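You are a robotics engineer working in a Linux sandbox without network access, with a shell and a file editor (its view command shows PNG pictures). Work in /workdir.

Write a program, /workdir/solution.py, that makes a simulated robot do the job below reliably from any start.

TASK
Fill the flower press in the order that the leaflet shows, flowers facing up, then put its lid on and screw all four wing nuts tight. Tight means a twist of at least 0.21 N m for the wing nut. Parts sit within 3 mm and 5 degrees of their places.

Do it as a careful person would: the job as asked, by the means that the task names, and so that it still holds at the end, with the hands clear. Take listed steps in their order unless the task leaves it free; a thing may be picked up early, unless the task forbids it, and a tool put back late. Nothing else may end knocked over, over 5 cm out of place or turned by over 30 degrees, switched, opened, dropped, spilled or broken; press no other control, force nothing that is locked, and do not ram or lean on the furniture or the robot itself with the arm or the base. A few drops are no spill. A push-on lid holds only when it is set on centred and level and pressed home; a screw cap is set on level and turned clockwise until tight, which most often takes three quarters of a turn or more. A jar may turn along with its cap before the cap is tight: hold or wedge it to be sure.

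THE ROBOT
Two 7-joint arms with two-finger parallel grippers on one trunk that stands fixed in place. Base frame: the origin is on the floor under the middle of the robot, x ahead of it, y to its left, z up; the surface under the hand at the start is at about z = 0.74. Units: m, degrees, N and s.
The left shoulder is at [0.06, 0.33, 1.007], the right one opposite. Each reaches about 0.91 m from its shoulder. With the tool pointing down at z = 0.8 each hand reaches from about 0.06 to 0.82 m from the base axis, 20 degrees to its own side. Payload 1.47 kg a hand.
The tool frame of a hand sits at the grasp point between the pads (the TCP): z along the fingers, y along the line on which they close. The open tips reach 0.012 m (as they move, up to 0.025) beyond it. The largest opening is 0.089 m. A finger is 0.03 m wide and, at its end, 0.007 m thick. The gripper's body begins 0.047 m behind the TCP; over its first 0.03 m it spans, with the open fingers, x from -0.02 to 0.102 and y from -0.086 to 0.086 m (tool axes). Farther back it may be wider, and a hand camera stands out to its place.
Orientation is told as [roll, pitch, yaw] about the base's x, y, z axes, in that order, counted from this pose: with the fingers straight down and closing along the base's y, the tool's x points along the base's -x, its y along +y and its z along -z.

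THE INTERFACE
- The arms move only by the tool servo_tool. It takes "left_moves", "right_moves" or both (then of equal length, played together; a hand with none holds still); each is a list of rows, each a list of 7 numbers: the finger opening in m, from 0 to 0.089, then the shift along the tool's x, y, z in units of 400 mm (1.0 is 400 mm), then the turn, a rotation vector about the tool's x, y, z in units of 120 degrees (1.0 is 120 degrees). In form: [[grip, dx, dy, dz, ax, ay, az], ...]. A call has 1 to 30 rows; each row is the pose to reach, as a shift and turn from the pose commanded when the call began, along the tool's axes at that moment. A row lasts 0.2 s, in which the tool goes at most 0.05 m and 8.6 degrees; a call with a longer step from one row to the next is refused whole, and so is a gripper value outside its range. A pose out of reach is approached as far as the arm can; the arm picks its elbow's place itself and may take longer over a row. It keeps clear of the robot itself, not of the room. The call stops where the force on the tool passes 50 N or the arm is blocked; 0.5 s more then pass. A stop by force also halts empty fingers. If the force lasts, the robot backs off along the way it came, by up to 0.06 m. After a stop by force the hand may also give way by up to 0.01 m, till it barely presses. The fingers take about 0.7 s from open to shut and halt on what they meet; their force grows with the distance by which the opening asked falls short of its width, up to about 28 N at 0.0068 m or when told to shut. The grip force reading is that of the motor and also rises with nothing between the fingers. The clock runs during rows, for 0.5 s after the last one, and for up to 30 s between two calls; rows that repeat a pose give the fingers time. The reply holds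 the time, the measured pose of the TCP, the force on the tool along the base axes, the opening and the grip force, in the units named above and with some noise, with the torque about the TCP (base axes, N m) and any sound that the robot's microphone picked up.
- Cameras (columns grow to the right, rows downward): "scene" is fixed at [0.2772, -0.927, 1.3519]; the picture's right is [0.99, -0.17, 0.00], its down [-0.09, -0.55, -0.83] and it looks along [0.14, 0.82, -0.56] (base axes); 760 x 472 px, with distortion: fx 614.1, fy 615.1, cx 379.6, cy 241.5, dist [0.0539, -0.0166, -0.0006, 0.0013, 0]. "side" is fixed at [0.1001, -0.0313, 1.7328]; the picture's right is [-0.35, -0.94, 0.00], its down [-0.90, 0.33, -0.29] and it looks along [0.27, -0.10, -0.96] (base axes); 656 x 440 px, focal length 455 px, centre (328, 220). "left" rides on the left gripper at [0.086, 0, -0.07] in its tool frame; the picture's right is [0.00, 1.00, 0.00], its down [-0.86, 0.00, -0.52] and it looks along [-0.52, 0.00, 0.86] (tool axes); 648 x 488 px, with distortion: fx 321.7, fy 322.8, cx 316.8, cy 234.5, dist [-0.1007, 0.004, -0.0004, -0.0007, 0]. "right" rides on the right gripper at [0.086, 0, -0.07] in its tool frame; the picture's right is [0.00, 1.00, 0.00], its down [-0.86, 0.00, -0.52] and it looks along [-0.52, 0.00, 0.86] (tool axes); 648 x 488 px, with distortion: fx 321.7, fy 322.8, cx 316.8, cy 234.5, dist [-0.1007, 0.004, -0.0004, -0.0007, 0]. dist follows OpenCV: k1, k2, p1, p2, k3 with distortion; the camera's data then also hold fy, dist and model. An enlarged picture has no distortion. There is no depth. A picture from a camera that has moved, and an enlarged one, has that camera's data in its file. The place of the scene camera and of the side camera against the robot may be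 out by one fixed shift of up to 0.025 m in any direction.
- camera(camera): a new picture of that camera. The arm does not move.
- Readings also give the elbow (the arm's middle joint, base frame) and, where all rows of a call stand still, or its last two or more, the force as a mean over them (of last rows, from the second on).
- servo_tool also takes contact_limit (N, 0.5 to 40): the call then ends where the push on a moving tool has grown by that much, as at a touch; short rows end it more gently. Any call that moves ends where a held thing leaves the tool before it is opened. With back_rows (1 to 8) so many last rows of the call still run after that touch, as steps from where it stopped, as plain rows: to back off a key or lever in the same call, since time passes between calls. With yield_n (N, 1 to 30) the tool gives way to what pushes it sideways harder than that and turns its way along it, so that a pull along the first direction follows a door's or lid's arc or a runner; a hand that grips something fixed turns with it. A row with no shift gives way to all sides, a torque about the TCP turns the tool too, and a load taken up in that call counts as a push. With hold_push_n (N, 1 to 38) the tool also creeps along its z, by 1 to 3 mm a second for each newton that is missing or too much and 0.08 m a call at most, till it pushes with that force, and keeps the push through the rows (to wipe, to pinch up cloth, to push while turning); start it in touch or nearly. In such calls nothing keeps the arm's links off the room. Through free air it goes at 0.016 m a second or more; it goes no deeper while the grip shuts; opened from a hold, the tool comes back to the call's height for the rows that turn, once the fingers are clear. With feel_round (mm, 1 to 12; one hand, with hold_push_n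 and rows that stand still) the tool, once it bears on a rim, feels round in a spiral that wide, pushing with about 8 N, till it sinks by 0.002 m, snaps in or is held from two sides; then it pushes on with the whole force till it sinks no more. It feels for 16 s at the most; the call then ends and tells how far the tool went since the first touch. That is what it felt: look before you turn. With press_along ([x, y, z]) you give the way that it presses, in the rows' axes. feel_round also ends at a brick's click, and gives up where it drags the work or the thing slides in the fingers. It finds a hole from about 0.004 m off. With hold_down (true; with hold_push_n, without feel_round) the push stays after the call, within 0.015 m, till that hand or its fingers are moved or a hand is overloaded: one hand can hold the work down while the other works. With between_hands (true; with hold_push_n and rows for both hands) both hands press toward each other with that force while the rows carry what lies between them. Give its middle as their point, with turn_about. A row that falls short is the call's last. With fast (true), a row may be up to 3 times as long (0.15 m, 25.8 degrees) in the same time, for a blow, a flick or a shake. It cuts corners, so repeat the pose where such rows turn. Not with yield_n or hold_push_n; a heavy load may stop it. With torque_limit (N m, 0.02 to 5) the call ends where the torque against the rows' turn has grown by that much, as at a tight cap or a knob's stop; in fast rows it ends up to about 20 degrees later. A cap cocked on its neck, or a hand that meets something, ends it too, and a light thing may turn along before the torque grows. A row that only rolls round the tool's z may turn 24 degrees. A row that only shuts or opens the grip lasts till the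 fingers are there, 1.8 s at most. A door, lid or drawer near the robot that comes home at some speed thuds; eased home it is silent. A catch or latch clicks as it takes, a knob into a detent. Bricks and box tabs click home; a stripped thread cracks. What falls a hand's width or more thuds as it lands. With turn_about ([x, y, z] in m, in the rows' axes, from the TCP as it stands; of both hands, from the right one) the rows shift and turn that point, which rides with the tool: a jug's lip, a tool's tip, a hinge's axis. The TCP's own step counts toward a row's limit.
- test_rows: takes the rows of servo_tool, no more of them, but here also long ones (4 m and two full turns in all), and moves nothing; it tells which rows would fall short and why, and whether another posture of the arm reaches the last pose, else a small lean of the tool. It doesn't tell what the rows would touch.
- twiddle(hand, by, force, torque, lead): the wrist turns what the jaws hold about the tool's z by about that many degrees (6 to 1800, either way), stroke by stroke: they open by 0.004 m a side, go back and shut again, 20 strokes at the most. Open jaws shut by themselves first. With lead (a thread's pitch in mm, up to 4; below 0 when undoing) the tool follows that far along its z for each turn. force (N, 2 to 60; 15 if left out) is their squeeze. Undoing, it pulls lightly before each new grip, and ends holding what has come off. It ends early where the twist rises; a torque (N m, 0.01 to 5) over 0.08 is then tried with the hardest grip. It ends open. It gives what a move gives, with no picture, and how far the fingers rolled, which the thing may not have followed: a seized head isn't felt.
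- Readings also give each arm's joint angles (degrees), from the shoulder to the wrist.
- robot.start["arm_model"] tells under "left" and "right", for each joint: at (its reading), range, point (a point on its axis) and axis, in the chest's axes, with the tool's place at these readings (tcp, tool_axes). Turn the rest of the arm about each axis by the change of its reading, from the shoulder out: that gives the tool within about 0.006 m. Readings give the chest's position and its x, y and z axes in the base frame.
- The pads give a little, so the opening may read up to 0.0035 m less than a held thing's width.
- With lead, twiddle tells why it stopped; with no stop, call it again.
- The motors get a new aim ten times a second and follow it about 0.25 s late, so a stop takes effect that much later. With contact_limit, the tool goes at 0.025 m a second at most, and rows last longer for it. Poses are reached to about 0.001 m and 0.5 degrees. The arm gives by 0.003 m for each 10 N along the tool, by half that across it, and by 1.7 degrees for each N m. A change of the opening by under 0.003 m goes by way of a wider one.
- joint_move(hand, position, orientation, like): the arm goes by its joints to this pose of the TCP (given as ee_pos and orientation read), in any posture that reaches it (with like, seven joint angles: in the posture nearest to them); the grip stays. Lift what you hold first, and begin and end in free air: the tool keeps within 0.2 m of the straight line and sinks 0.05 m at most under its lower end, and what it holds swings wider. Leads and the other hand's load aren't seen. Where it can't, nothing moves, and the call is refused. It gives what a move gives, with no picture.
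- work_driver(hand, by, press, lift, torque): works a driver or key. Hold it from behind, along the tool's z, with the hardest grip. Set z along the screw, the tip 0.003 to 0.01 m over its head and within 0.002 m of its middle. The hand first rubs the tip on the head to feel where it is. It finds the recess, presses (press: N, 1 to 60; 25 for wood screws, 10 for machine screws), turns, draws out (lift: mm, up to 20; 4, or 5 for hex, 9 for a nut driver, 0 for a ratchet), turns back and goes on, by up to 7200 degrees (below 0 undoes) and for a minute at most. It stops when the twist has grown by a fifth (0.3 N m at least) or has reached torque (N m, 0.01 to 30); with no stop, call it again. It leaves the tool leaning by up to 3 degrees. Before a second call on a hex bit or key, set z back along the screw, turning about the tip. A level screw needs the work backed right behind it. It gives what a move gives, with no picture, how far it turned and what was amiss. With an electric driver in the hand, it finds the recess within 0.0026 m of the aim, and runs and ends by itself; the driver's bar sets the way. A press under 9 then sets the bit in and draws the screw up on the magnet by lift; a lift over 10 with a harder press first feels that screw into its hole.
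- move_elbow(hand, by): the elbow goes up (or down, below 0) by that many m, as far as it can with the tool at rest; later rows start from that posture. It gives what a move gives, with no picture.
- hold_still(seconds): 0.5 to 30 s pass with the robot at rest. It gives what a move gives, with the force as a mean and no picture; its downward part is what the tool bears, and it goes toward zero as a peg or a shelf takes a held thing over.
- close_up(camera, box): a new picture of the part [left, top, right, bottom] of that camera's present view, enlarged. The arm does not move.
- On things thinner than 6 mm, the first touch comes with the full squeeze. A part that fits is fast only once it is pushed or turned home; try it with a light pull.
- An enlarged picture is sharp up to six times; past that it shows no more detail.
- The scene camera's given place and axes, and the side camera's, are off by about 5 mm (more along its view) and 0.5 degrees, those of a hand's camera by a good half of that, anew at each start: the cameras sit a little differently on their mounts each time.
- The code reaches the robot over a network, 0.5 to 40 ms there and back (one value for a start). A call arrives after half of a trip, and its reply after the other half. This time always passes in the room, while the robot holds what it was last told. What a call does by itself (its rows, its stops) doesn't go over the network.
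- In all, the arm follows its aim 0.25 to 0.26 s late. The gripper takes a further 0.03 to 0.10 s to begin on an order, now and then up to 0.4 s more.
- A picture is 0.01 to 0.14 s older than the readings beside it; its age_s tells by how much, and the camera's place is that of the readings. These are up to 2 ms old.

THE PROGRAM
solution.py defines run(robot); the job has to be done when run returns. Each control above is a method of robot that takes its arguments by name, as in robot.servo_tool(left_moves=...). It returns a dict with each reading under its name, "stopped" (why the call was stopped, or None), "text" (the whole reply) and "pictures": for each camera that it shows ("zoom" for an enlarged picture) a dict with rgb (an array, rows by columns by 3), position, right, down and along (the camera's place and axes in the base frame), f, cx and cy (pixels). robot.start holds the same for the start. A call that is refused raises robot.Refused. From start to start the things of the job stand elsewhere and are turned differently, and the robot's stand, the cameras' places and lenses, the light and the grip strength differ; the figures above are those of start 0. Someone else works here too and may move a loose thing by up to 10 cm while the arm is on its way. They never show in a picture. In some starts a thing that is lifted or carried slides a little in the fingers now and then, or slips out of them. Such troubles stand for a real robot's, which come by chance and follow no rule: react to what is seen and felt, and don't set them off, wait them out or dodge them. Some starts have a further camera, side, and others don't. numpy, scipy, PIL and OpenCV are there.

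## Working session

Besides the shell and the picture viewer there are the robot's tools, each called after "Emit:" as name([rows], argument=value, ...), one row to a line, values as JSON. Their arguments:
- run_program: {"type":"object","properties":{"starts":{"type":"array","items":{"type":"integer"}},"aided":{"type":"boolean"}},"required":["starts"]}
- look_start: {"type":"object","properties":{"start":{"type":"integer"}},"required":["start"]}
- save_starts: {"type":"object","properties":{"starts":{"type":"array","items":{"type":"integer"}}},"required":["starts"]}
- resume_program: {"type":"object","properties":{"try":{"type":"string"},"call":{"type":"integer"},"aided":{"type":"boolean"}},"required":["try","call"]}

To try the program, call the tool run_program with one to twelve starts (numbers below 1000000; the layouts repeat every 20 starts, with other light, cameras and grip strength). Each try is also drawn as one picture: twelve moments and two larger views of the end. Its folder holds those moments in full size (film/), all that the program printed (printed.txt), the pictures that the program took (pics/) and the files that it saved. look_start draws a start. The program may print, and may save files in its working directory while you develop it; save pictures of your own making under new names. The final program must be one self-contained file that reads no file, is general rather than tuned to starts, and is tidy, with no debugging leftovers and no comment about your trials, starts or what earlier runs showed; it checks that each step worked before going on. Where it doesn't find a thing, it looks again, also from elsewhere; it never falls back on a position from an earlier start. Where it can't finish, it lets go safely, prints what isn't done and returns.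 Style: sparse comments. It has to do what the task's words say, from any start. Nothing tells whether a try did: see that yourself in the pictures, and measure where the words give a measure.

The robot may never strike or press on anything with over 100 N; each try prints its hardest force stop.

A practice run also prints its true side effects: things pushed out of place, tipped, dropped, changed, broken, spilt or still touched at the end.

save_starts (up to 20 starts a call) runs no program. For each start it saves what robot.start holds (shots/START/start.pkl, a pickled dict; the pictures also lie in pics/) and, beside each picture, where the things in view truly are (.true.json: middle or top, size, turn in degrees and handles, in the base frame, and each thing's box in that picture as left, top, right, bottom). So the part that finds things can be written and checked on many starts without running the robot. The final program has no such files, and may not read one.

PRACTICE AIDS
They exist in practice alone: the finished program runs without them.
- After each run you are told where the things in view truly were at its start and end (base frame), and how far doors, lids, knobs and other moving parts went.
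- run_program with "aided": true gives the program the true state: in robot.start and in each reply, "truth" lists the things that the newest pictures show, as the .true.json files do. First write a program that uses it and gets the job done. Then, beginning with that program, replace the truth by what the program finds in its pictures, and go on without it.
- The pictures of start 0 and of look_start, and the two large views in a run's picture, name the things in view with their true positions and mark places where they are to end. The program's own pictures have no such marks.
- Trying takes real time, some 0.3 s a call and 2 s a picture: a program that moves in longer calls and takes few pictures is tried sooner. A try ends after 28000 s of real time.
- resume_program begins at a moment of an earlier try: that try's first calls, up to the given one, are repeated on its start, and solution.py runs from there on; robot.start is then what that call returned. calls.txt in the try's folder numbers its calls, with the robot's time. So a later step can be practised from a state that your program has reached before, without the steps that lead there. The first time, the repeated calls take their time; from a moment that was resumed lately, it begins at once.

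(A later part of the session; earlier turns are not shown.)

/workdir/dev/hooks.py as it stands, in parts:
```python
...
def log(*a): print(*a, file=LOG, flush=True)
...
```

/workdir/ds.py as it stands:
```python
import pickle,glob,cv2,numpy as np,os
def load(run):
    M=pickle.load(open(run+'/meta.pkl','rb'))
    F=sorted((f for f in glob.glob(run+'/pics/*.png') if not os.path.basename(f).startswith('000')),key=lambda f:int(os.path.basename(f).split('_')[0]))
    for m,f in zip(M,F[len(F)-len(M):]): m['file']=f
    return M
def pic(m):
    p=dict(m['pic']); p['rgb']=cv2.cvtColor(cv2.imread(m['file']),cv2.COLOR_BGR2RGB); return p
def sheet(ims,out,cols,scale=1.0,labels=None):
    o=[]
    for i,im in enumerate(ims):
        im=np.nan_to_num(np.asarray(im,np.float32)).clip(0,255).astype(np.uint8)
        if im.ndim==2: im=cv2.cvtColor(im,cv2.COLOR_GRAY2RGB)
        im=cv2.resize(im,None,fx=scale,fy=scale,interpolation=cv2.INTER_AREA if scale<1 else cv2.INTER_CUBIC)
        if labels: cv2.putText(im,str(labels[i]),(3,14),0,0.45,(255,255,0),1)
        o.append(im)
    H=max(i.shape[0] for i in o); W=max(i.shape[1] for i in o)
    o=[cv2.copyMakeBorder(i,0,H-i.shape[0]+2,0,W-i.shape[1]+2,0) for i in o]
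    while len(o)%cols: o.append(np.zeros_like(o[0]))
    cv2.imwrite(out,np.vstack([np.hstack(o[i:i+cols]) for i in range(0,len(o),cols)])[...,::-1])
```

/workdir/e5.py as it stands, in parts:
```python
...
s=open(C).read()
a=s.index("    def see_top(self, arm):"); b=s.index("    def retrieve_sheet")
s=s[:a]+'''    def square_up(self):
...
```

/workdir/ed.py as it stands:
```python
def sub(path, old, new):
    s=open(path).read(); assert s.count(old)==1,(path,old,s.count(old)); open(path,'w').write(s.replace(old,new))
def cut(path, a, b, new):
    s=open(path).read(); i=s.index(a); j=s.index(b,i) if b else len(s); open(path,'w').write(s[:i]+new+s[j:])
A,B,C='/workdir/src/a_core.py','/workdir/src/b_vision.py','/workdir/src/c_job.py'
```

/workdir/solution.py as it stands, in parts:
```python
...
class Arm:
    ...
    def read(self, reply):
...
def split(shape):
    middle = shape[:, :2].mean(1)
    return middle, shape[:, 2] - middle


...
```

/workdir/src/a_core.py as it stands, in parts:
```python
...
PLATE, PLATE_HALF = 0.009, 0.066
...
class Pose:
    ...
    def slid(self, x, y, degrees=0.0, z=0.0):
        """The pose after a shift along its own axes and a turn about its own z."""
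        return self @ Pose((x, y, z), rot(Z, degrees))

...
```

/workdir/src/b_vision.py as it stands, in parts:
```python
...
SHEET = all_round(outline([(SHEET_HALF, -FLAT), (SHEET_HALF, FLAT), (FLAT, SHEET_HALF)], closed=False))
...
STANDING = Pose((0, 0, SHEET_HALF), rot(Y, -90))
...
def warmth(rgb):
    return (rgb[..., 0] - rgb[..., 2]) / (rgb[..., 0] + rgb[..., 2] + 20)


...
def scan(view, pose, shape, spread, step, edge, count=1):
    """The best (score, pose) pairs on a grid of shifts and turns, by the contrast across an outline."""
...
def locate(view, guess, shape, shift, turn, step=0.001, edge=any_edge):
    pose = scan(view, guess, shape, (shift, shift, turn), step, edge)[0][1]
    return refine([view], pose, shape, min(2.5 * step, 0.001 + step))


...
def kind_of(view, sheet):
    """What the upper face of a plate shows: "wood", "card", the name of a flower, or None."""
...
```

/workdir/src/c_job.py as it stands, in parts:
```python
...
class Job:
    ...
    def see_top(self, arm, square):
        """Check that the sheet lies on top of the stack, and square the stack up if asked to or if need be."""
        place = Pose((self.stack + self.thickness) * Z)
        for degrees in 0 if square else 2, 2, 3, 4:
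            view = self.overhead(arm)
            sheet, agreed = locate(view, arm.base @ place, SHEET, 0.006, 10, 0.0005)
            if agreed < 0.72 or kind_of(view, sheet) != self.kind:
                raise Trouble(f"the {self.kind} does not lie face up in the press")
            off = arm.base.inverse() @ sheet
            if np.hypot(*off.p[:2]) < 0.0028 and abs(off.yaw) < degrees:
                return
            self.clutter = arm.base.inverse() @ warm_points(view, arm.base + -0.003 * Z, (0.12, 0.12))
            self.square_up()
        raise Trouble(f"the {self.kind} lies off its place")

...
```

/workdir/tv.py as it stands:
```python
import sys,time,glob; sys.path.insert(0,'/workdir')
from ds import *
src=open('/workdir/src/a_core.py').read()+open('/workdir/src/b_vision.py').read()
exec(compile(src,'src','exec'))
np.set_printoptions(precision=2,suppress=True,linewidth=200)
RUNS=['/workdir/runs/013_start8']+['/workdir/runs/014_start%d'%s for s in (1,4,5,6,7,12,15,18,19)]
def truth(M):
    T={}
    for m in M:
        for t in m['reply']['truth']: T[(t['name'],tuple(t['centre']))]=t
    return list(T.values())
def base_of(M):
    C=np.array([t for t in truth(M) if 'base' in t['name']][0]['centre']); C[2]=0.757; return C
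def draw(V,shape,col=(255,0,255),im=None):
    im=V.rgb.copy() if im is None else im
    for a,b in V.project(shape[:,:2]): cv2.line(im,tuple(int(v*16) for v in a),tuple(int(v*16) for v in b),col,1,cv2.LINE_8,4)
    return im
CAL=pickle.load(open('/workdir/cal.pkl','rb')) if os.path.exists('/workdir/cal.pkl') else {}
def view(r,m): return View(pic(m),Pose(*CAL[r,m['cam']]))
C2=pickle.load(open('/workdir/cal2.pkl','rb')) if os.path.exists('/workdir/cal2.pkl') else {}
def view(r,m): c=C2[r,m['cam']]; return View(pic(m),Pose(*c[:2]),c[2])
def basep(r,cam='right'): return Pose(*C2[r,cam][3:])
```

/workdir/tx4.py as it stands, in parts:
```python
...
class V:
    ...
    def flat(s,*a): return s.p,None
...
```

Emit:
run_program(starts=[120,121,123,127,134], aided=true)

```text
start 120: the program ran to its end; ended at 560 s after 264 calls; force stops 0; side effects: none; picture: runs/034_start120/film.png
truly, at the start (base frame, m): corrugated card middle [0.36, 0.14, 0.808], turned -90.0 degrees; pansy blotter middle [0.514, -0.36, 0.808], turned -90.0 degrees; corrugated card middle [0.435, 0.14, 0.808], turned -90.0 degrees; fern blotter middle [0.439, -0.5, 0.808], turned -90.0 degrees; corrugated card middle [0.51, 0.14, 0.808], turned -90.0 degrees; marigold blotter middle [0.364, -0.375, 0.808], turned -90.0 degrees; flower press lid middle [0.5, -0.017, 0.76], turned -90.0 degrees; wing nut middle [0.484, -0.317, 0.756], turned 111.0 degrees; wing nut middle [0.605, -0.035, 0.756], turned -135.0 degrees; wing nut middle [0.356, 0.052, 0.756], turned -106.0 degrees; wing nut middle [0.419, -0.291, 0.756], turned 136.0 degrees; flower press base middle [0.48, -0.185, 0.768], turned -90.0 degrees; flower press drawing board middle [0.47, -0.185, 0.75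], turned -90.0 degrees; flower press leaflet middle [0.771, -0.114, 0.873], turned -92.0 degrees
truly, at the end (base frame, m): corrugated card middle [0.48, -0.186, 0.768], turned -90.0 degrees; pansy blotter middle [0.48, -0.186, 0.761], turned -90.0 degrees; corrugated card middle [0.48, -0.186, 0.763], turned -91.0 degrees; fern blotter middle [0.48, -0.186, 0.766], turned -91.0 degrees; corrugated card middle [0.48, -0.186, 0.758], turned -94.0 degrees; marigold blotter middle [0.48, -0.186, 0.771], turned -91.0 degrees; flower press lid middle [0.499, -0.017, 0.76], turned -90.0 degrees; wing nut middle [0.483, -0.317, 0.756], turned 111.0 degrees; wing nut middle [0.604, -0.035, 0.756], turned -135.0 degrees; wing nut middle [0.355, 0.052, 0.756], turned -106.0 degrees; wing nut middle [0.418, -0.291, 0.756], turned 136.0 degrees; flower press base middle [0.479, -0.185, 0.768], turned -91.0 degrees; flower press drawing board middle [0.469, -0.185, 0.75], turned -90.0 degrees; flower press leaflet middle [0.771, -0.114, 0.873], turned -92.0 degrees

start 121: the program ran to its end; ended at 624 s after 294 calls; force stops 0; side effects: none; picture: runs/034_start121/film.png
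truly, at the start (base frame, m): corrugated card middle [0.51, 0.24, 0.808], turned -90.0 degrees; pansy blotter middle [0.664, -0.26, 0.808], turned -90.0 degrees; corrugated card middle [0.585, 0.24, 0.808], turned -90.0 degrees; fern blotter middle [0.589, -0.4, 0.808], turned -90.0 degrees; corrugated card middle [0.66, 0.24, 0.808], turned -90.0 degrees; marigold blotter middle [0.514, -0.275, 0.808], turned -90.0 degrees; flower press lid middle [0.65, 0.083, 0.76], turned -90.0 degrees; wing nut middle [0.54, 0.308, 0.756], turned -47.0 degrees; wing nut middle [0.759, 0.092, 0.756], turned -175.0 degrees; wing nut middle [0.731, -0.151, 0.756], turned 39.0 degrees; wing nut middle [0.515, 0.035, 0.756], turned -75.0 degrees; flower press base middle [0.63, -0.085, 0.768], turned -90.0 degrees; flower press drawing board middle [0.62, -0.085, 0.75], turned -90.0 degrees
truly, at the end (base frame, m): corrugated card middle [0.629, -0.084, 0.768], turned -90.0 degrees; pansy blotter middle [0.629, -0.083, 0.761], turned -91.0 degrees; corrugated card middle [0.629, -0.084, 0.763], turned -90.0 degrees; fern blotter middle [0.629, -0.084, 0.766], turned -90.0 degrees; corrugated card middle [0.629, -0.084, 0.758], turned -87.0 degrees; marigold blotter middle [0.629, -0.084, 0.771], turned -90.0 degrees; flower press lid middle [0.649, 0.083, 0.76], turned -90.0 degrees; wing nut middle [0.539, 0.308, 0.756], turned -47.0 degrees; wing nut middle [0.758, 0.092, 0.756], turned -175.0 degrees; wing nut middle [0.729, -0.151, 0.756], turned 39.0 degrees; wing nut middle [0.514, 0.035, 0.756], turned -75.0 degrees; flower press base middle [0.629, -0.084, 0.768], turned -90.0 degrees; flower press drawing board middle [0.619, -0.085, 0.75], turned -90.0 degrees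; flower press leaflet middle [0.921, -0.109, 0.873], turned -93.0 degrees

start 123: the program ran to its end; ended at 550 s after 256 calls; force stops 0; side effects: none; picture: runs/034_start123/film.png
truly, at the start (base frame, m): corrugated card middle [0.46, 0.09, 0.808], turned -90.0 degrees; pansy blotter middle [0.614, -0.41, 0.808], turned -90.0 degrees; corrugated card middle [0.535, 0.09, 0.808], turned -90.0 degrees; fern blotter middle [0.539, -0.55, 0.808], turned -90.0 degrees; corrugated card middle [0.61, 0.09, 0.808], turned -90.0 degrees; marigold blotter middle [0.464, -0.425, 0.808], turned -90.0 degrees; flower press lid middle [0.6, -0.067, 0.76], turned -90.0 degrees; wing nut middle [0.641, 0.084, 0.756], turned -68.0 degrees; wing nut middle [0.674, -0.386, 0.756], turned -90.0 degrees; wing nut middle [0.484, -0.312, 0.756], turned -54.0 degrees; wing nut middle [0.683, -0.231, 0.756], turned 164.0 degrees; flower press base middle [0.58, -0.235, 0.768], turned -90.0 degrees; flower press drawing board middle [0.57, -0.235, 0.75], turned -90.0 degrees
truly, at the end (base frame, m): corrugated card middle [0.58, -0.234, 0.768], turned -90.0 degrees; pansy blotter middle [0.579, -0.232, 0.761], turned -90.0 degrees; corrugated card middle [0.58, -0.234, 0.763], turned -90.0 degrees; fern blotter middle [0.58, -0.234, 0.766], turned -90.0 degrees; corrugated card middle [0.58, -0.234, 0.758], turned -87.0 degrees; marigold blotter middle [0.58, -0.234, 0.771], turned -90.0 degrees; flower press lid middle [0.6, -0.067, 0.76], turned -90.0 degrees; wing nut middle [0.641, 0.084, 0.756], turned -68.0 degrees; wing nut middle [0.673, -0.386, 0.756], turned -91.0 degrees; wing nut middle [0.483, -0.312, 0.756], turned -54.0 degrees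; wing nut middle [0.682, -0.231, 0.756], turned 164.0 degrees; flower press base middle [0.579, -0.234, 0.768], turned -90.0 degrees; flower press drawing board middle [0.569, -0.235, 0.75], turned -90.0 degrees; flower press leaflet middle [0.86, -0.294, 0.873], turned -87.0 degrees

start 127: the program ran to its end; ended at 580 s after 271 calls; force stops 0; side effects: none; picture: runs/034_start127/film.png
truly, at the start (base frame, m): corrugated card middle [0.36, 0.29, 0.808], turned -90.0 degrees; pansy blotter middle [0.514, -0.21, 0.808], turned -90.0 degrees; corrugated card middle [0.435, 0.29, 0.808], turned -90.0 degrees; fern blotter middle [0.439, -0.35, 0.808], turned -90.0 degrees; corrugated card middle [0.51, 0.29, 0.808], turned -90.0 degrees; marigold blotter middle [0.364, -0.225, 0.808], turned -90.0 degrees; flower press lid middle [0.5, 0.133, 0.76], turned -90.0 degrees; wing nut middle [0.573, -0.067, 0.756], turned -81.0 degrees; wing nut middle [0.359, 0.153, 0.756], turned 71.0 degrees; wing nut middle [0.393, 0.09, 0.756], turned -135.0 degrees; wing nut middle [0.306, 0.215, 0.746], turned 96.0 degrees; flower press base middle [0.48, -0.035, 0.768], turned -90.0 degrees; flower press drawing board middle [0.47, -0.035, 0.75], turned -90.0 degrees; flower press leaflet middle [0.787, -0.02, 0.873], turned -84.0 degrees
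truly, at the end (base frame, m): corrugated card middle [0.479, -0.037, 0.768], turned -90.0 degrees; pansy blotter middle [0.48, -0.036, 0.761], turned -91.0 degrees; corrugated card middle [0.479, -0.036, 0.763], turned -91.0 degrees; fern blotter middle [0.479, -0.036, 0.766], turned -91.0 degrees; corrugated card middle [0.48, -0.037, 0.758], turned -95.0 degrees; marigold blotter middle [0.479, -0.037, 0.771], turned -90.0 degrees; flower press lid middle [0.5, 0.133, 0.76], turned -90.0 degrees; wing nut middle [0.573, -0.067, 0.756], turned -81.0 degrees; wing nut middle [0.359, 0.153, 0.756], turned 71.0 degrees; wing nut middle [0.393, 0.09, 0.756], turned -135.0 degrees; wing nut middle [0.306, 0.215, 0.746], turned 96.0 degrees; flower press base middle [0.479, -0.035, 0.768], turned -90.0 degrees; flower press drawing board middle [0.47, -0.035, 0.75], turned -90.0 degrees; flower press leaflet middle [0.787, -0.02, 0.873], turned -84.0 degrees

start 134: the program ran to its end; ended at 632 s after 293 calls; force stops 0; side effects: none; picture: runs/034_start134/film.png
truly, at the start (base frame, m): corrugated card middle [0.51, 0.19, 0.808], turned -90.0 degrees; pansy blotter middle [0.665, -0.31, 0.808], turned -90.0 degrees; corrugated card middle [0.585, 0.19, 0.808], turned -90.0 degrees; fern blotter middle [0.59, -0.45, 0.808], turned -90.0 degrees; corrugated card middle [0.66, 0.19, 0.808], turned -90.0 degrees; marigold blotter middle [0.515, -0.325, 0.808], turned -90.0 degrees; flower press lid middle [0.621, 0.038, 0.76], turned 12.0 degrees; wing nut middle [0.724, -0.102, 0.756], turned -142.0 degrees; wing nut middle [0.757, -0.05, 0.756], turned -38.0 degrees; wing nut middle [0.444, -0.341, 0.748], turned 129.0 degrees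; wing nut middle [0.462, 0.092, 0.749], turned 59.0 degrees; flower press base middle [0.63, -0.135, 0.768], turned -90.0 degrees; flower press drawing board middle [0.62, -0.135, 0.75], turned -90.0 degrees
truly, at the end (base frame, m): corrugated card middle [0.628, -0.135, 0.768], turned -91.0 degrees; pansy blotter middle [0.628, -0.137, 0.761], turned -90.0 degrees; corrugated card middle [0.628, -0.135, 0.763], turned -90.0 degrees; fern blotter middle [0.628, -0.135, 0.766], turned -89.0 degrees; corrugated card middle [0.628, -0.137, 0.758], turned -92.0 degrees; marigold blotter middle [0.628, -0.135, 0.771], turned -91.0 degrees; flower press lid middle [0.618, 0.038, 0.76], turned 12.0 degrees; wing nut middle [0.721, -0.102, 0.756], turned -142.0 degrees; wing nut middle [0.754, -0.05, 0.756], turned -38.0 degrees; wing nut middle [0.444, -0.341, 0.748], turned 129.0 degrees; wing nut middle [0.46, 0.092, 0.748], turned 67.0 degrees; flower press base middle [0.628, -0.135, 0.768], turned -90.0 degrees; flower press drawing board middle [0.617, -0.135, 0.75], turned -90.0 degrees; flower press leaflet middle [0.922, -0.118, 0.873], turned -80.0 degrees
```

```bash
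cd /workdir; for d in runs/034_start*; do echo == $d; python3 - $d/log.txt <<'EOF'
import sys,re
L=open(sys.argv[1]).read().split('\n'); k=max(i for i,l in enumerate(L) if l.startswith('SKEW'))
print(' '.join(l[5:] for l in L if l.startswith('SKEW')),'trouble',[re.sub(' q .*','',l)[11:70] for l in L if 'TROUBLE' in l])
for l in L[k:]:
    if l.startswith('TOP'): print(l[:110],end=' ')
    elif 'TRUTH [' in l:
        T=re.findall(r'(card|pans|fern|mari) (-?\d+),(-?\d+),(\d+) y(-?\d+)',l); T=sorted((x for x in T if int(x[3])<30),key=lambda x:int(x[3]))
        print(re.search(r'\] (\S+)',l)[1],[int(x[4])+90 for x in T])
    elif 'push' in l: print('   ',re.sub(r'\s+',' ',l)[5:],end=' ' if '75.' not in l else '\n')
EOF
done 2>&1 | cut -c1-330
```

```text
== runs/034_start120
-2.5 2.4 2.4 -3.3 4.0 4.4 trouble []
TOP P(-0.2,-1.3,15.0|0.0,0.0,2.8) 1.00 base P(478.6,-185.5,756.1|0.0,0.0,-0.0) -90.0 [-4, 2, 1, -6, 4, 3]
     False [ 0.7 -75.7 2.4] F [ 1.1 -0.9 -0.8]
     False [-0. 75.7 1.9] F [ 0.3 1.1 -0.1]
     False [ -1.3 -74.3 0.6] F [-0.7 -0.4 -0.6]      True [ 0.1 75.2 0.6] F [0.1 0.9 0.6]
TOP P(0.1,-2.0,15.0|0.0,0.0,1.4) 1.00 base P(479.2,-184.7,757.5|0.0,0.0,-0.4) -91.0 [-4, 1, 0, -2, 3, 1]
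     False [ 0.4 -73.8 1.2] F [ 0.9 -1.9 0.1]      False [-2.1 74. 1.4] F [ 0.4 0. -0.1]      False [ 0.8 -72.9 2.1] F [0.6 0.3 0.6]      True [-0.5 74.5 0.9] F [0.5 0. 0.6] TOP P(-0.1,-1.5,15.0|0.0,0.0,-0.6) 1.00 base P(478.8,-184.9,757.5|0.0,0.0,-0.5) -91.0 [-4, 0, 0, -1, 0, -1]
     False [ 0.5 -72.7 1.4] F [ 0.4 -0.9 -0.3]      False [ 0.1 73.7 0.7] F [-0.3 0.1 0.8]      True [ -1. -72.5 1.8] F [ 0.6 -1.2 -0.4]      True [-0.5 75.2 1.1] F [-0.2 0.2 0.2]
TOP P(0.6,-1.1,15.0|0.0,0.0,-0.5) 1.00 base P(478.8,-184.7,757.5|0.0,0.0,-0.4) -91.0 [-4, 0, -1, -1, 0, -1]
== runs/034_start121
4.5 4.3 -2.5 1.8 -2.7 3.5 trouble []
TOP P(-1.0,0.3,15.0|0.0,0.0,2.1) 1.00 base P(627.9,-85.0,756.6|0.0,0.0,0.2) -90.0 [4, 2, -1, 2, -2, 2]
     True [ 0.6 -73.2 2.4] F [-0.1 -1.5 0.3]      False [ 0.4 73.9 1.9] F [-0.7 0.2 0.4]      True [ 1.3 -73.7 1. ] F [-0.9 -0.1 0.2]      True [ 0.5 75.5 1.5] F [ 0. 0.3 -1.4]
TOP P(0.3,0.0,15.0|0.0,0.0,0.9) 1.00 base P(629.2,-85.2,757.1|0.0,0.0,-0.4) -90.0 [4, 0, -1, 1, -1, 1]
     False [ 1.3 -72.9 1.6] F [-0.7 0.1 0.3]      False [ 0. 73.3 0.6] F [ 0.3 -0.7 0.4]      False [ -0.3 -73. 1.1] F [-0.2 -0.5 0.4]      True [-0.2 75.2 1.8] F [ 0.3 -0.4 0.2]
TOP P(0.4,-1.2,15.0|0.0,0.0,0.1) 1.00 base P(629.4,-85.0,757.1|0.0,0.0,-0.2) -90.0 [4, -1, -1, 0, -1, 0]
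     True [ -0.4 -73.1 1.6] F [ 0.4 -1.4 -0.4]      True [-0.3 72.9 2.3] F [0.4 0.6 0.6]      True [ -0. -72.8 1.2] F [ 0.2 -1.8 0.7]      True [ 1.1 76.3 0.7] F [-0.8 -0.5 -0.6] TOP P(-0.1,0.5,15.0|0.0,0.0,0.3) 1.00 base P(629.4,-84.7,757.1|0.0,0.0,-0.3) -90.0 [3, -1, 0, 0, 0, 0]
== runs/034_start123
4.1 -1.8 2.6 3.8 2.8 3.5 trouble []
TOP P(0.0,1.6,15.0|0.0,0.0,3.6) 1.00 base P(579.3,-234.4,756.6|0.0,0.0,-0.1) -90.0 [3, -1, 0, 0, 2, 4]
     False [ -0.5 -73.7 2.2] F [ 0.4 0.3 -0.4]      False [ 0.4 73.4 2.2] F [0.1 0.4 0.4]      True [ 0.3 -72.6 2. ] F [ 0.5 -1.1 -0.1]      True [ 0.2 75.8 2.2] F [ 0.1 -0.3 0.2]
TOP P(0.1,0.2,15.0|0.0,0.0,0.1) 1.00 base P(578.9,-233.7,757.1|0.0,0.0,0.1) -90.0 [3, -1, 0, 0, 0, 0]
     False [ -0.1 -73.8 1.7] F [ 0.2 -0.9 -0.5]      True [ 0.1 72.8 1.4] F [0.1 1.3 0.9]      True [ -0.2 -72.9 2. ] F [ 0.4 -1.9 0.2]      True [-0.3 75.4 1.4] F [-0.4 0.2 0.4]
TOP P(-0.0,0.6,15.0|0.0,0.0,0.2) 1.00 base P(578.8,-233.3,757.1|0.0,0.0,0.0) -90.0 [3, 0, 0, 0, 0, 0]
     False [ -0.6 -74.2 1.6] F [ 0.8 0. -0.8]      True [ 0.2 72. 1.9] F [-1. 0.8 0. ]      False [ -0.1 -73.5 1.5] F [ 1.5 -1.9 -0.3]      True [-0.2 75.7 2. ] F [ 0.4 -0.4 0.3]
TOP P(0.3,-0.0,15.0|0.0,0.0,-0.0) 1.00 base P(578.7,-233.6,757.1|0.0,0.0,0.0) -90.0 [3, 0, 0, 0, 0, 0]
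== runs/034_start127
-3.5 2.6 4.4 -4.0 1.6 3.1 trouble []
TOP P(0.5,1.6,15.0|0.0,0.0,2.0) 0.95 base P(480.0,-36.3,756.7|0.0,0.0,-0.0) -90.0 [-5, 1, 4, -5, 1, 2]
     False [ 0.5 -74.3 2.1] F [ 0. -0.4 -0.1]      False [-0.4 76.3 1.8] F [-0.1 0.9 0.1]      False [ 0.1 -72.8 3.3] F [ 0.1 -1.1 0.1]      True [ 0.6 75.4 1.6] F [-0.5 0.9 0.5]
TOP P(0.3,-1.5,15.0|0.0,0.0,1.3) 0.98 base P(480.5,-35.3,757.6|0.0,0.0,-0.3) -90.0 [-5, 1, 1, -3, 2, 2]
     True [ -0.1 -73.8 1.7] F [ 0.1 -0.4 0.6]      False [-0.5 73.8 2. ] F [0.4 1.3 0.3]      False [ -0. -73.7 2.6] F [-0.5 0.1 0.8]      True [-0.6 74.4 1.4] F [-0.1 -0.5 0.3] TOP P(-0.6,-1.7,15.0|0.0,0.0,0.6) 1.00 base P(481.1,-35.5,757.6|0.0,0.0,-0.5) -90.0 [-5, 0, 0, -1, 1, 1]
     True [ -0.1 -73.4 2.2] F [-0.3 -0.4 0.1]      True [ 0.6 73.2 1.9] F [0. 1.4 0.5]      False [ 0. -73.3 1.3] F [-0.1 -0.8 -0.4]      True [ 0.6 74.5 0.9] F [ 0.2 -0.5 0. ] TOP P(-0.6,-1.4,15.0|0.0,0.0,-0.5) 1.00 base P(481.2,-35.8,757.6|0.0,0.0,-0.4) -90.0 [-5, -1, -1, -1, 0, 0]
== runs/034_start134
-2.0 3.2 -4.1 4.4 3.5 -2.0 trouble []
TOP P(-0.9,0.9,15.0|0.0,0.0,-1.3) 0.98 base P(627.9,-134.8,757.1|0.0,0.0,-0.0) -90.0 [-2, 3, -5, 4, 1, -1]
     False [ -0.6 -75.3 2.4] F [-0.2 0.7 -0.1]
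     False [-0.5 74.4 2.3] F [-0.4 1.6 -0.5]      False [ 1.5 -73.8 3.1] F [-0.1 -0.3 -0.4]      True [-2.2 77.2 2.6] F [-0.3 0.6 -0.3] TOP P(-0.3,-0.6,15.0|0.0,0.0,-2.2) 1.00 base P(628.2,-133.7,757.3|0.0,0.0,-0.1) -90.0 [-2, 2, -2, 3, -1, -2]
     False [ 0.5 -73.9 1.8] F [ 0. -0.6 -0.2]      False [-0.9 74.2 2. ] F [ 1. -0.4 0.8]      True [ -0.6 -74.2 3.3] F [ 0.5 -0.5 -0.2]      True [ 0.1 75.5 2.1] F [ 0.4 -0.5 0.1]
TOP P(-0.3,-1.0,15.0|0.0,0.0,-2.0) 0.98 base P(628.3,-133.8,757.3|0.0,0.0,-0.0) -90.0 [-2, 1, -1, 2, -2, -2]
     False [ -0.5 -73.5 2.6] F [ 1.2 -1.8 0.7]      True [ 0.3 73.2 2. ] F [ 0.8 1.1 -0.4]      False [ 3. -73.7 2. ] F [-0.1 -0.9 0. ]      True [ 0.9 75. 1.1] F [ 0.2 -0.4 0.2]
TOP P(0.1,-0.5,15.0|0.0,0.0,-1.0) 1.00 base P(628.0,-133.9,757.3|0.0,0.0,0.0) -90.0 [-2, 0, 0, 1, -1, -1]
```

```bash
cd /workdir; python3 - <<'EOF'
from ed import *
sub(C,"for degrees in 0 if square else 2, 2, 3, 4:","for degrees in 0 if square else 2, 2, 3, 4.8:")
EOF
for s in 214 215 223 218; do echo == $s; grep -B5 -A16 'TROUBLE in pick_nut' runs/033_start$s/log.txt | grep 'see_nut\|nut_plan\|settle\|TROUBLE in pick\|stopped\|spots' | sed 's/ q \[.*//' | cut -c1-190; done; echo; grep -A14 'TROUBLE in see_top' runs/033_start228/log.txt | cut -c1-170
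```

```text
== 214
   #360 t805 see_nut (right [ 0.5805 -0.0141  0.7563]) -> P(579.6,-14.6,748.3|0.0,0.0,39.5)
   #360 t805 nut_plan (P(579.6,-14.6,748.3|0.0,0.0,39.5) right) -> (right P(579.6,-14.6,782.3|169.4,60.8,0.0) 0.011 None)
     settle 4 [-0.1 -0.1 -0. ] [ 35  39  -5  94   4  48 -11] F [-0.7  0.   1.4]
TROUBLE in pick_nut the right hand does not hold what it should
   spots [[671, 0], [447, -342]]
   #389 t855 see_nut (left [0.6705 0.0005 0.7543]) -> P(670.0,-0.8,747.9|0.0,0.0,75.8)
   #389 t855 nut_plan (P(670.0,-0.8,747.9|0.0,0.0,75.8) left) -> (left P(668.5,0.1,782.8|-109.6,140.7,-5.7) 0.011 P(580.5,5.9,748.3|0.0,0.0,75.8))
== 215
   #355 t834 see_nut (right [0.458  0.1439 0.7566]) -> P(457.7,143.4,748.6|0.0,0.0,100.6)
   #355 t834 nut_plan (P(457.7,143.4,748.6|0.0,0.0,100.6) right) -> (right P(457.7,143.4,782.6|138.5,-114.9,0.0) 0.011 None)
     settle 2 [-0.6 -0.1 -0.5] [ 42  41  10  90  -8  49 134] F [ 0.2 -0.7 -1.1]
TROUBLE in pick_nut the right hand does not hold what it should
   spots [[639, 29], [394, 174]]
   #380 t883 see_nut (right [0.6395 0.0292 0.7546]) -> P(640.2,26.0,748.6|0.0,0.0,-1.1)
   #380 t883 nut_plan (P(640.2,26.0,748.6|0.0,0.0,-1.1) right) -> (right P(640.2,26.0,782.6|1.7,180.0,0.0) 0.011 None)
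     settle 1 [-0.2 -0.4  0.3] [  18   57   23   66  -21   62 -137] F [-0.2 -0.1 -0.5]
== 223
   #273 t590 see_nut (right [0.567  0.0236 0.756 ]) -> P(567.7,23.6,748.0|0.0,0.0,112.1)
   #273 t590 nut_plan (P(567.7,23.6,748.0|0.0,0.0,112.1) right) -> (right P(567.7,23.6,782.0|149.3,-100.6,0.0) 0.011 None)
     settle 2 [ 0.2  0.2 -0.2] [ 30  41   6  90  -5  49 106] F [-0.5  0.   1.3]
TROUBLE in pick_nut the right hand does not hold what it should
   spots [[674, -383], [484, -312], [510, -53], [683, -229]]
   #298 t639 see_nut (right [ 0.6743 -0.3832  0.754 ]) -> P(674.2,-387.0,748.0|0.0,0.0,90.8)
   #298 t639 nut_plan (P(674.2,-387.0,748.0|0.0,0.0,90.8) right) -> (right P(674.2,-387.0,782.0|128.1,-126.4,0.0) 0.011 None)
     settle 1 [ 0.4 -0.2  0.1] [-10  41   6  90  -5  49  87] F [0.2 0.  0.9]
== 218
   #521 t1171 see_nut (right [ 0.6152 -0.0667  0.7616]) -> P(610.9,-67.0,748.7|0.0,0.0,77.0)
   #521 t1171 nut_plan (P(610.9,-67.0,748.7|0.0,0.0,77.0) right) -> (right P(610.9,-67.0,782.7|112.1,-140.9,-0.0) 0.011 None)
     settle 1 [0.4 0.1 0. ] [ 24  40   1  92  -1  48 129] F [ 0.6  0.3 -0.2]
TROUBLE in pick_nut the right hand does not hold what it should
   spots [[447, -464], [582, -10]]
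   #546 t1217 see_nut (right [ 0.4468 -0.4639  0.7547]) -> P(445.9,-466.2,748.7|0.0,0.0,154.4)
   #546 t1217 nut_plan (P(445.9,-466.2,748.7|0.0,0.0,154.4) right) -> (right P(445.9,-466.2,782.7|175.5,-39.9,0.0) 0.011 None)
     settle 2 [-0.1  0.3 -0.5] [-28   9   9 142  -3  30   9] F [ 0.1 -0.6 -0.5]

TROUBLE in see_top the card does not lie face up in the press q [  7  12  40 119  -6  32  -8] [-25 -18  -3 119  -1  79 -57]
TROUBLE in place_sheet the card does not lie face up in the press q [  7  12  40 119  -6  32  -8] [-25 -18  -3 119  -1  79 -57]
 #181 t395 let_go () -> None
  #183 t401 see_sheets (left (card) 1) -> (P(359.4,191.6,807.4|-0.1,-90.0,-0.1))
     fly left t404 [ -26   -8   -7  144   59  106 -142] err 0.4
  #188 t412 pluck_sheet (left P(359.4,191.6,807.4|-0.1,-90.0,-0.1)) -> P(7.3,-0.0,71.2|-89.8,6.4,6.4)
  #190 t419 carry_sheet (left P(7.3,-0.0,71.2|-89.8,6.4,6.4)) -> None
   #193 t424 see_in_hand (left P(7.3,0.0,71.2|-89.8,6.4,6.4)) -> P(7.7,0.0,73.0|-89.8,6.3,6.3)
   #201 t436 lay_sheet (left P(7.7,0.0,73.0|-89.8,6.3,6.3)) -> True
  #201 t436 put_in (left P(7.3,-0.0,71.2|-89.8,6.4,6.4) T8) -> left
     fly left t444 [-27 -18  -1 119   0  79 -58] err 0.5
   #206 t447 overhead (right) -> view
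  #206 t447 see_top (right) -> None
 #206 t447 place_sheet (1) -> None
#206 t447 add_sheet (card 1) -> None
```

```bash
cd /workdir; python3 - <<'EOF'
from ds import *
M=load('runs/033_start228'); S=[m for m in M if m['tag']=='overhead' and 100<m['n']<240]
print([(m['n']) for m in S])
M2=load('runs/033_start215'); S+=[m for m in M2 if m['tag'] in('see_in_hand','overhead') and 185<m['n']<210]
sheet([pic(m)['rgb'] for m in S],'v/a.png',5,0.5,['%s %d'%(m['tag'],m['n']) for m in S])
EOF
grep -B8 'TROUBLE in see_top' runs/033_start228/log.txt | cut -c1-200;  grep -B9 'TROUBLE in see_top' runs/033_start227/log.txt | cut -c1-200
```

```text
[108, 133, 157, 181, 206, 230, 234]
  #157 t340 see_top (left) -> None
 #157 t340 place_sheet (1) -> None
#157 t340 add_sheet (fern 1) -> None
  #163 t352 see_sheets (left (card) 1) -> ()
     fly left t379 [-26 -18  -1 119   0  79 -58] err 0.6
  #177 t383 retrieve_sheet (T8) -> None
     fly right t391 [-25 -18  -3 119  -1  79 -57] err 0.8
   #181 t395 overhead (left) -> view
TROUBLE in see_top the card does not lie face up in the press q [  7  12  40 119  -6  32  -8] [-25 -18  -3 119  -1  79 -57]
  #185 t402 see_sheets (right (marigold) 1) -> (P(365.0,-224.5,808.1|0.4,-90.0,0.4))
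     fly right t405 [ -30  -13   -4  139   51  101 -137] err 1.3
  #190 t413 pluck_sheet (right P(365.0,-224.5,808.1|0.4,-90.0,0.4)) -> P(17.5,-0.0,69.0|88.8,17.3,-17.3)
  #192 t419 carry_sheet (right P(17.5,-0.0,69.0|88.8,17.3,-17.3)) -> None
   #195 t425 see_in_hand (right P(17.5,0.0,69.0|88.8,17.3,-17.3)) -> P(17.5,0.0,68.1|88.8,17.5,-17.5)
   #203 t438 lay_sheet (right P(17.5,0.0,68.1|88.8,17.5,-17.5)) -> True
  #203 t438 put_in (right P(17.5,-0.0,69.0|88.8,17.3,-17.3) (P(0.0,0.0,0.0|0.0,0.0,0.0))) -> right
     fly right t442 [-26 -18  -1 119   0  79 -58] err 0.6
   #207 t445 overhead (left) -> view
TROUBLE in see_top the marigold does not lie face up in the press q [ 14  -4  25 134  11  30 -21] [-26 -18  -1 119   0  79 -58]
```

View /workdir/v/a.png

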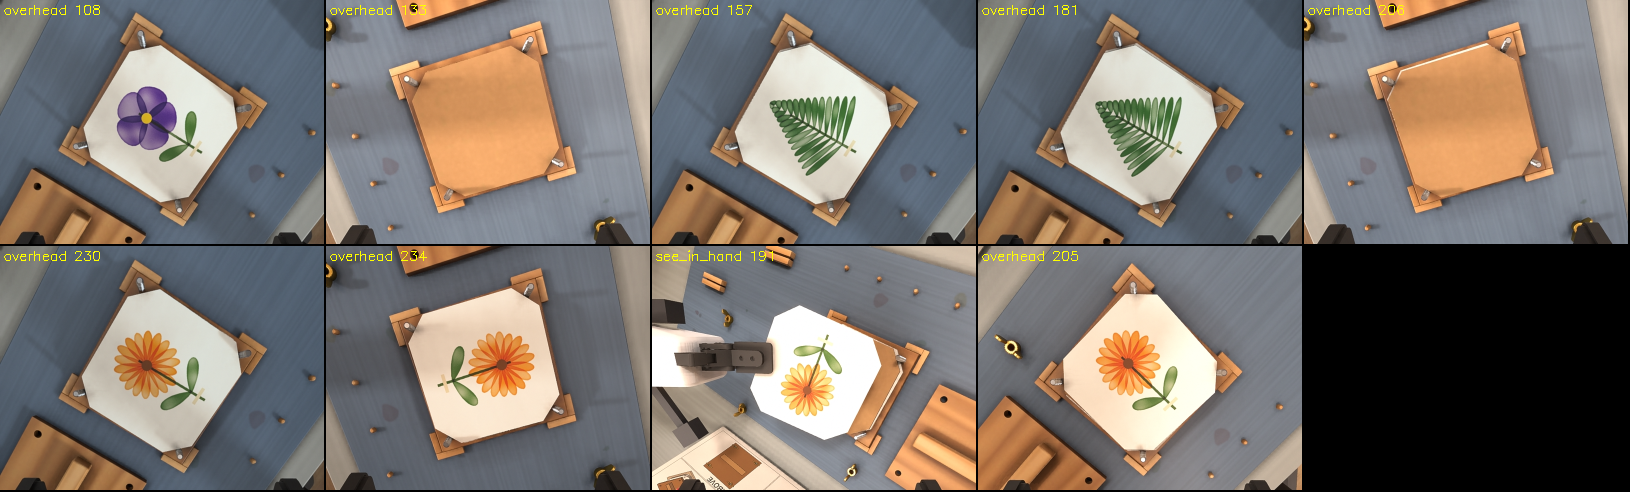

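```bash
cd /workdir; cat > tx8.py <<'EOF'
from tv import *
r='/workdir/runs/033_start228'; M=[m for m in load(r) if m['tag']=='see_sheets' and 157<m['n']<185]
P=[]
for m in M:
    v=view(r,m); area=basep(r,m['cam']).slid(0,0.26,z=-PLATE); shape=STANDING@SHEET; im=v.rgb.copy()
    print(m['n'])
    for score,rough in scan(v,area,shape,(0.16,0.15,0),0.003,any_edge,6)[:3]:
        foot,agreed=locate(v,rough,shape[shape[:,0,2]>0.035],0.004,4); s=foot@STANDING
        face,_=v.flat(s,(0.05,0.05),0.002); g=np.nan_to_num(face[8:-8,8:-8,1])+1
        print('  %.2f %.2f'%(score,agreed),kind_of(v,s),s.p*1000,'%.1f'%foot.yaw,'tex %.3f'%np.median(np.abs(g/cv2.GaussianBlur(g,(0,0),4)-1)),'warm %.2f'%warmth(np.nanmedian(face,(0,1))))
        if score>.5: draw(v,foot@shape,im=im)
    P.append(im)
sheet(P,'v/a.png',4,0.62)
EOF
python3 tx8.py; for d in runs/03[1-4]*; do python3 - $d <<'EOF'
import sys,re
from ds import *
d=sys.argv[1]; L=open(d+'/log.txt').read(); M=[m['n'] for m in load(d) if m['tag']=='see_sheets']; prev=0; out=[]
for g in re.finditer(r'#(\d+) t\d+ see_sheets \((\w+) \((.*?)\) (\d)\) -> (.*)',L):
    n=int(g[1]); k=len([x for x in M if prev<x<=n]); prev=n
    if k>1: out.append('%s/%s/%s:%d views,%s found'%(g[2][0],g[3][:4],g[4],k,g[5].count('P(')))
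if out: print(d[-12:],out)
EOF
done
```

```text
159
  0.66 0.67 card [357.79 190.64 807.15] -0.7 tex 0.009 warm 0.35
  0.66 0.37 wood [437.11  42.17 807.15] -0.3 tex 0.051 warm 0.35
  0.58 0.26 wood [486.33  42.74 807.15] -1.0 tex 0.045 warm 0.31
161
  0.66 0.37 card [432.84  50.2  807.15] -2.7 tex 0.021 warm 0.37
  0.62 0.22 wood [481.87  56.99 807.15] -6.1 tex 0.038 warm 0.32
  0.57 0.30 None [388.   193.48 807.15] 0.3 tex 0.009 warm -0.04
163
  0.73 0.67 card [359.53 190.99 807.15] 1.7 tex 0.009 warm 0.35
  0.67 0.44 wood [436.02  37.06 807.15] 2.9 tex 0.060 warm 0.34
  0.58 0.59 wood [481.13  38.25 807.15] -0.2 tex 0.075 warm 0.28
183
  0.66 0.48 wood [436.56  42.08 807.15] -0.5 tex 0.050 warm 0.35
  0.65 0.78 card [359.44 191.57 807.15] -0.1 tex 0.009 warm 0.35
  0.58 0.30 wood [485.18  42.8  807.15] 0.3 tex 0.045 warm 0.31
031_start203 ['l/card/2:3 views,1 found', 'r/mari/1:3 views,0 found']
031_start209 ['l/card/1:3 views,1 found']
033_start218 ['r/fern/1:3 views,0 found']
033_start227 ['r/mari/1:3 views,0 found']
033_start228 ['l/card/1:3 views,0 found']
```

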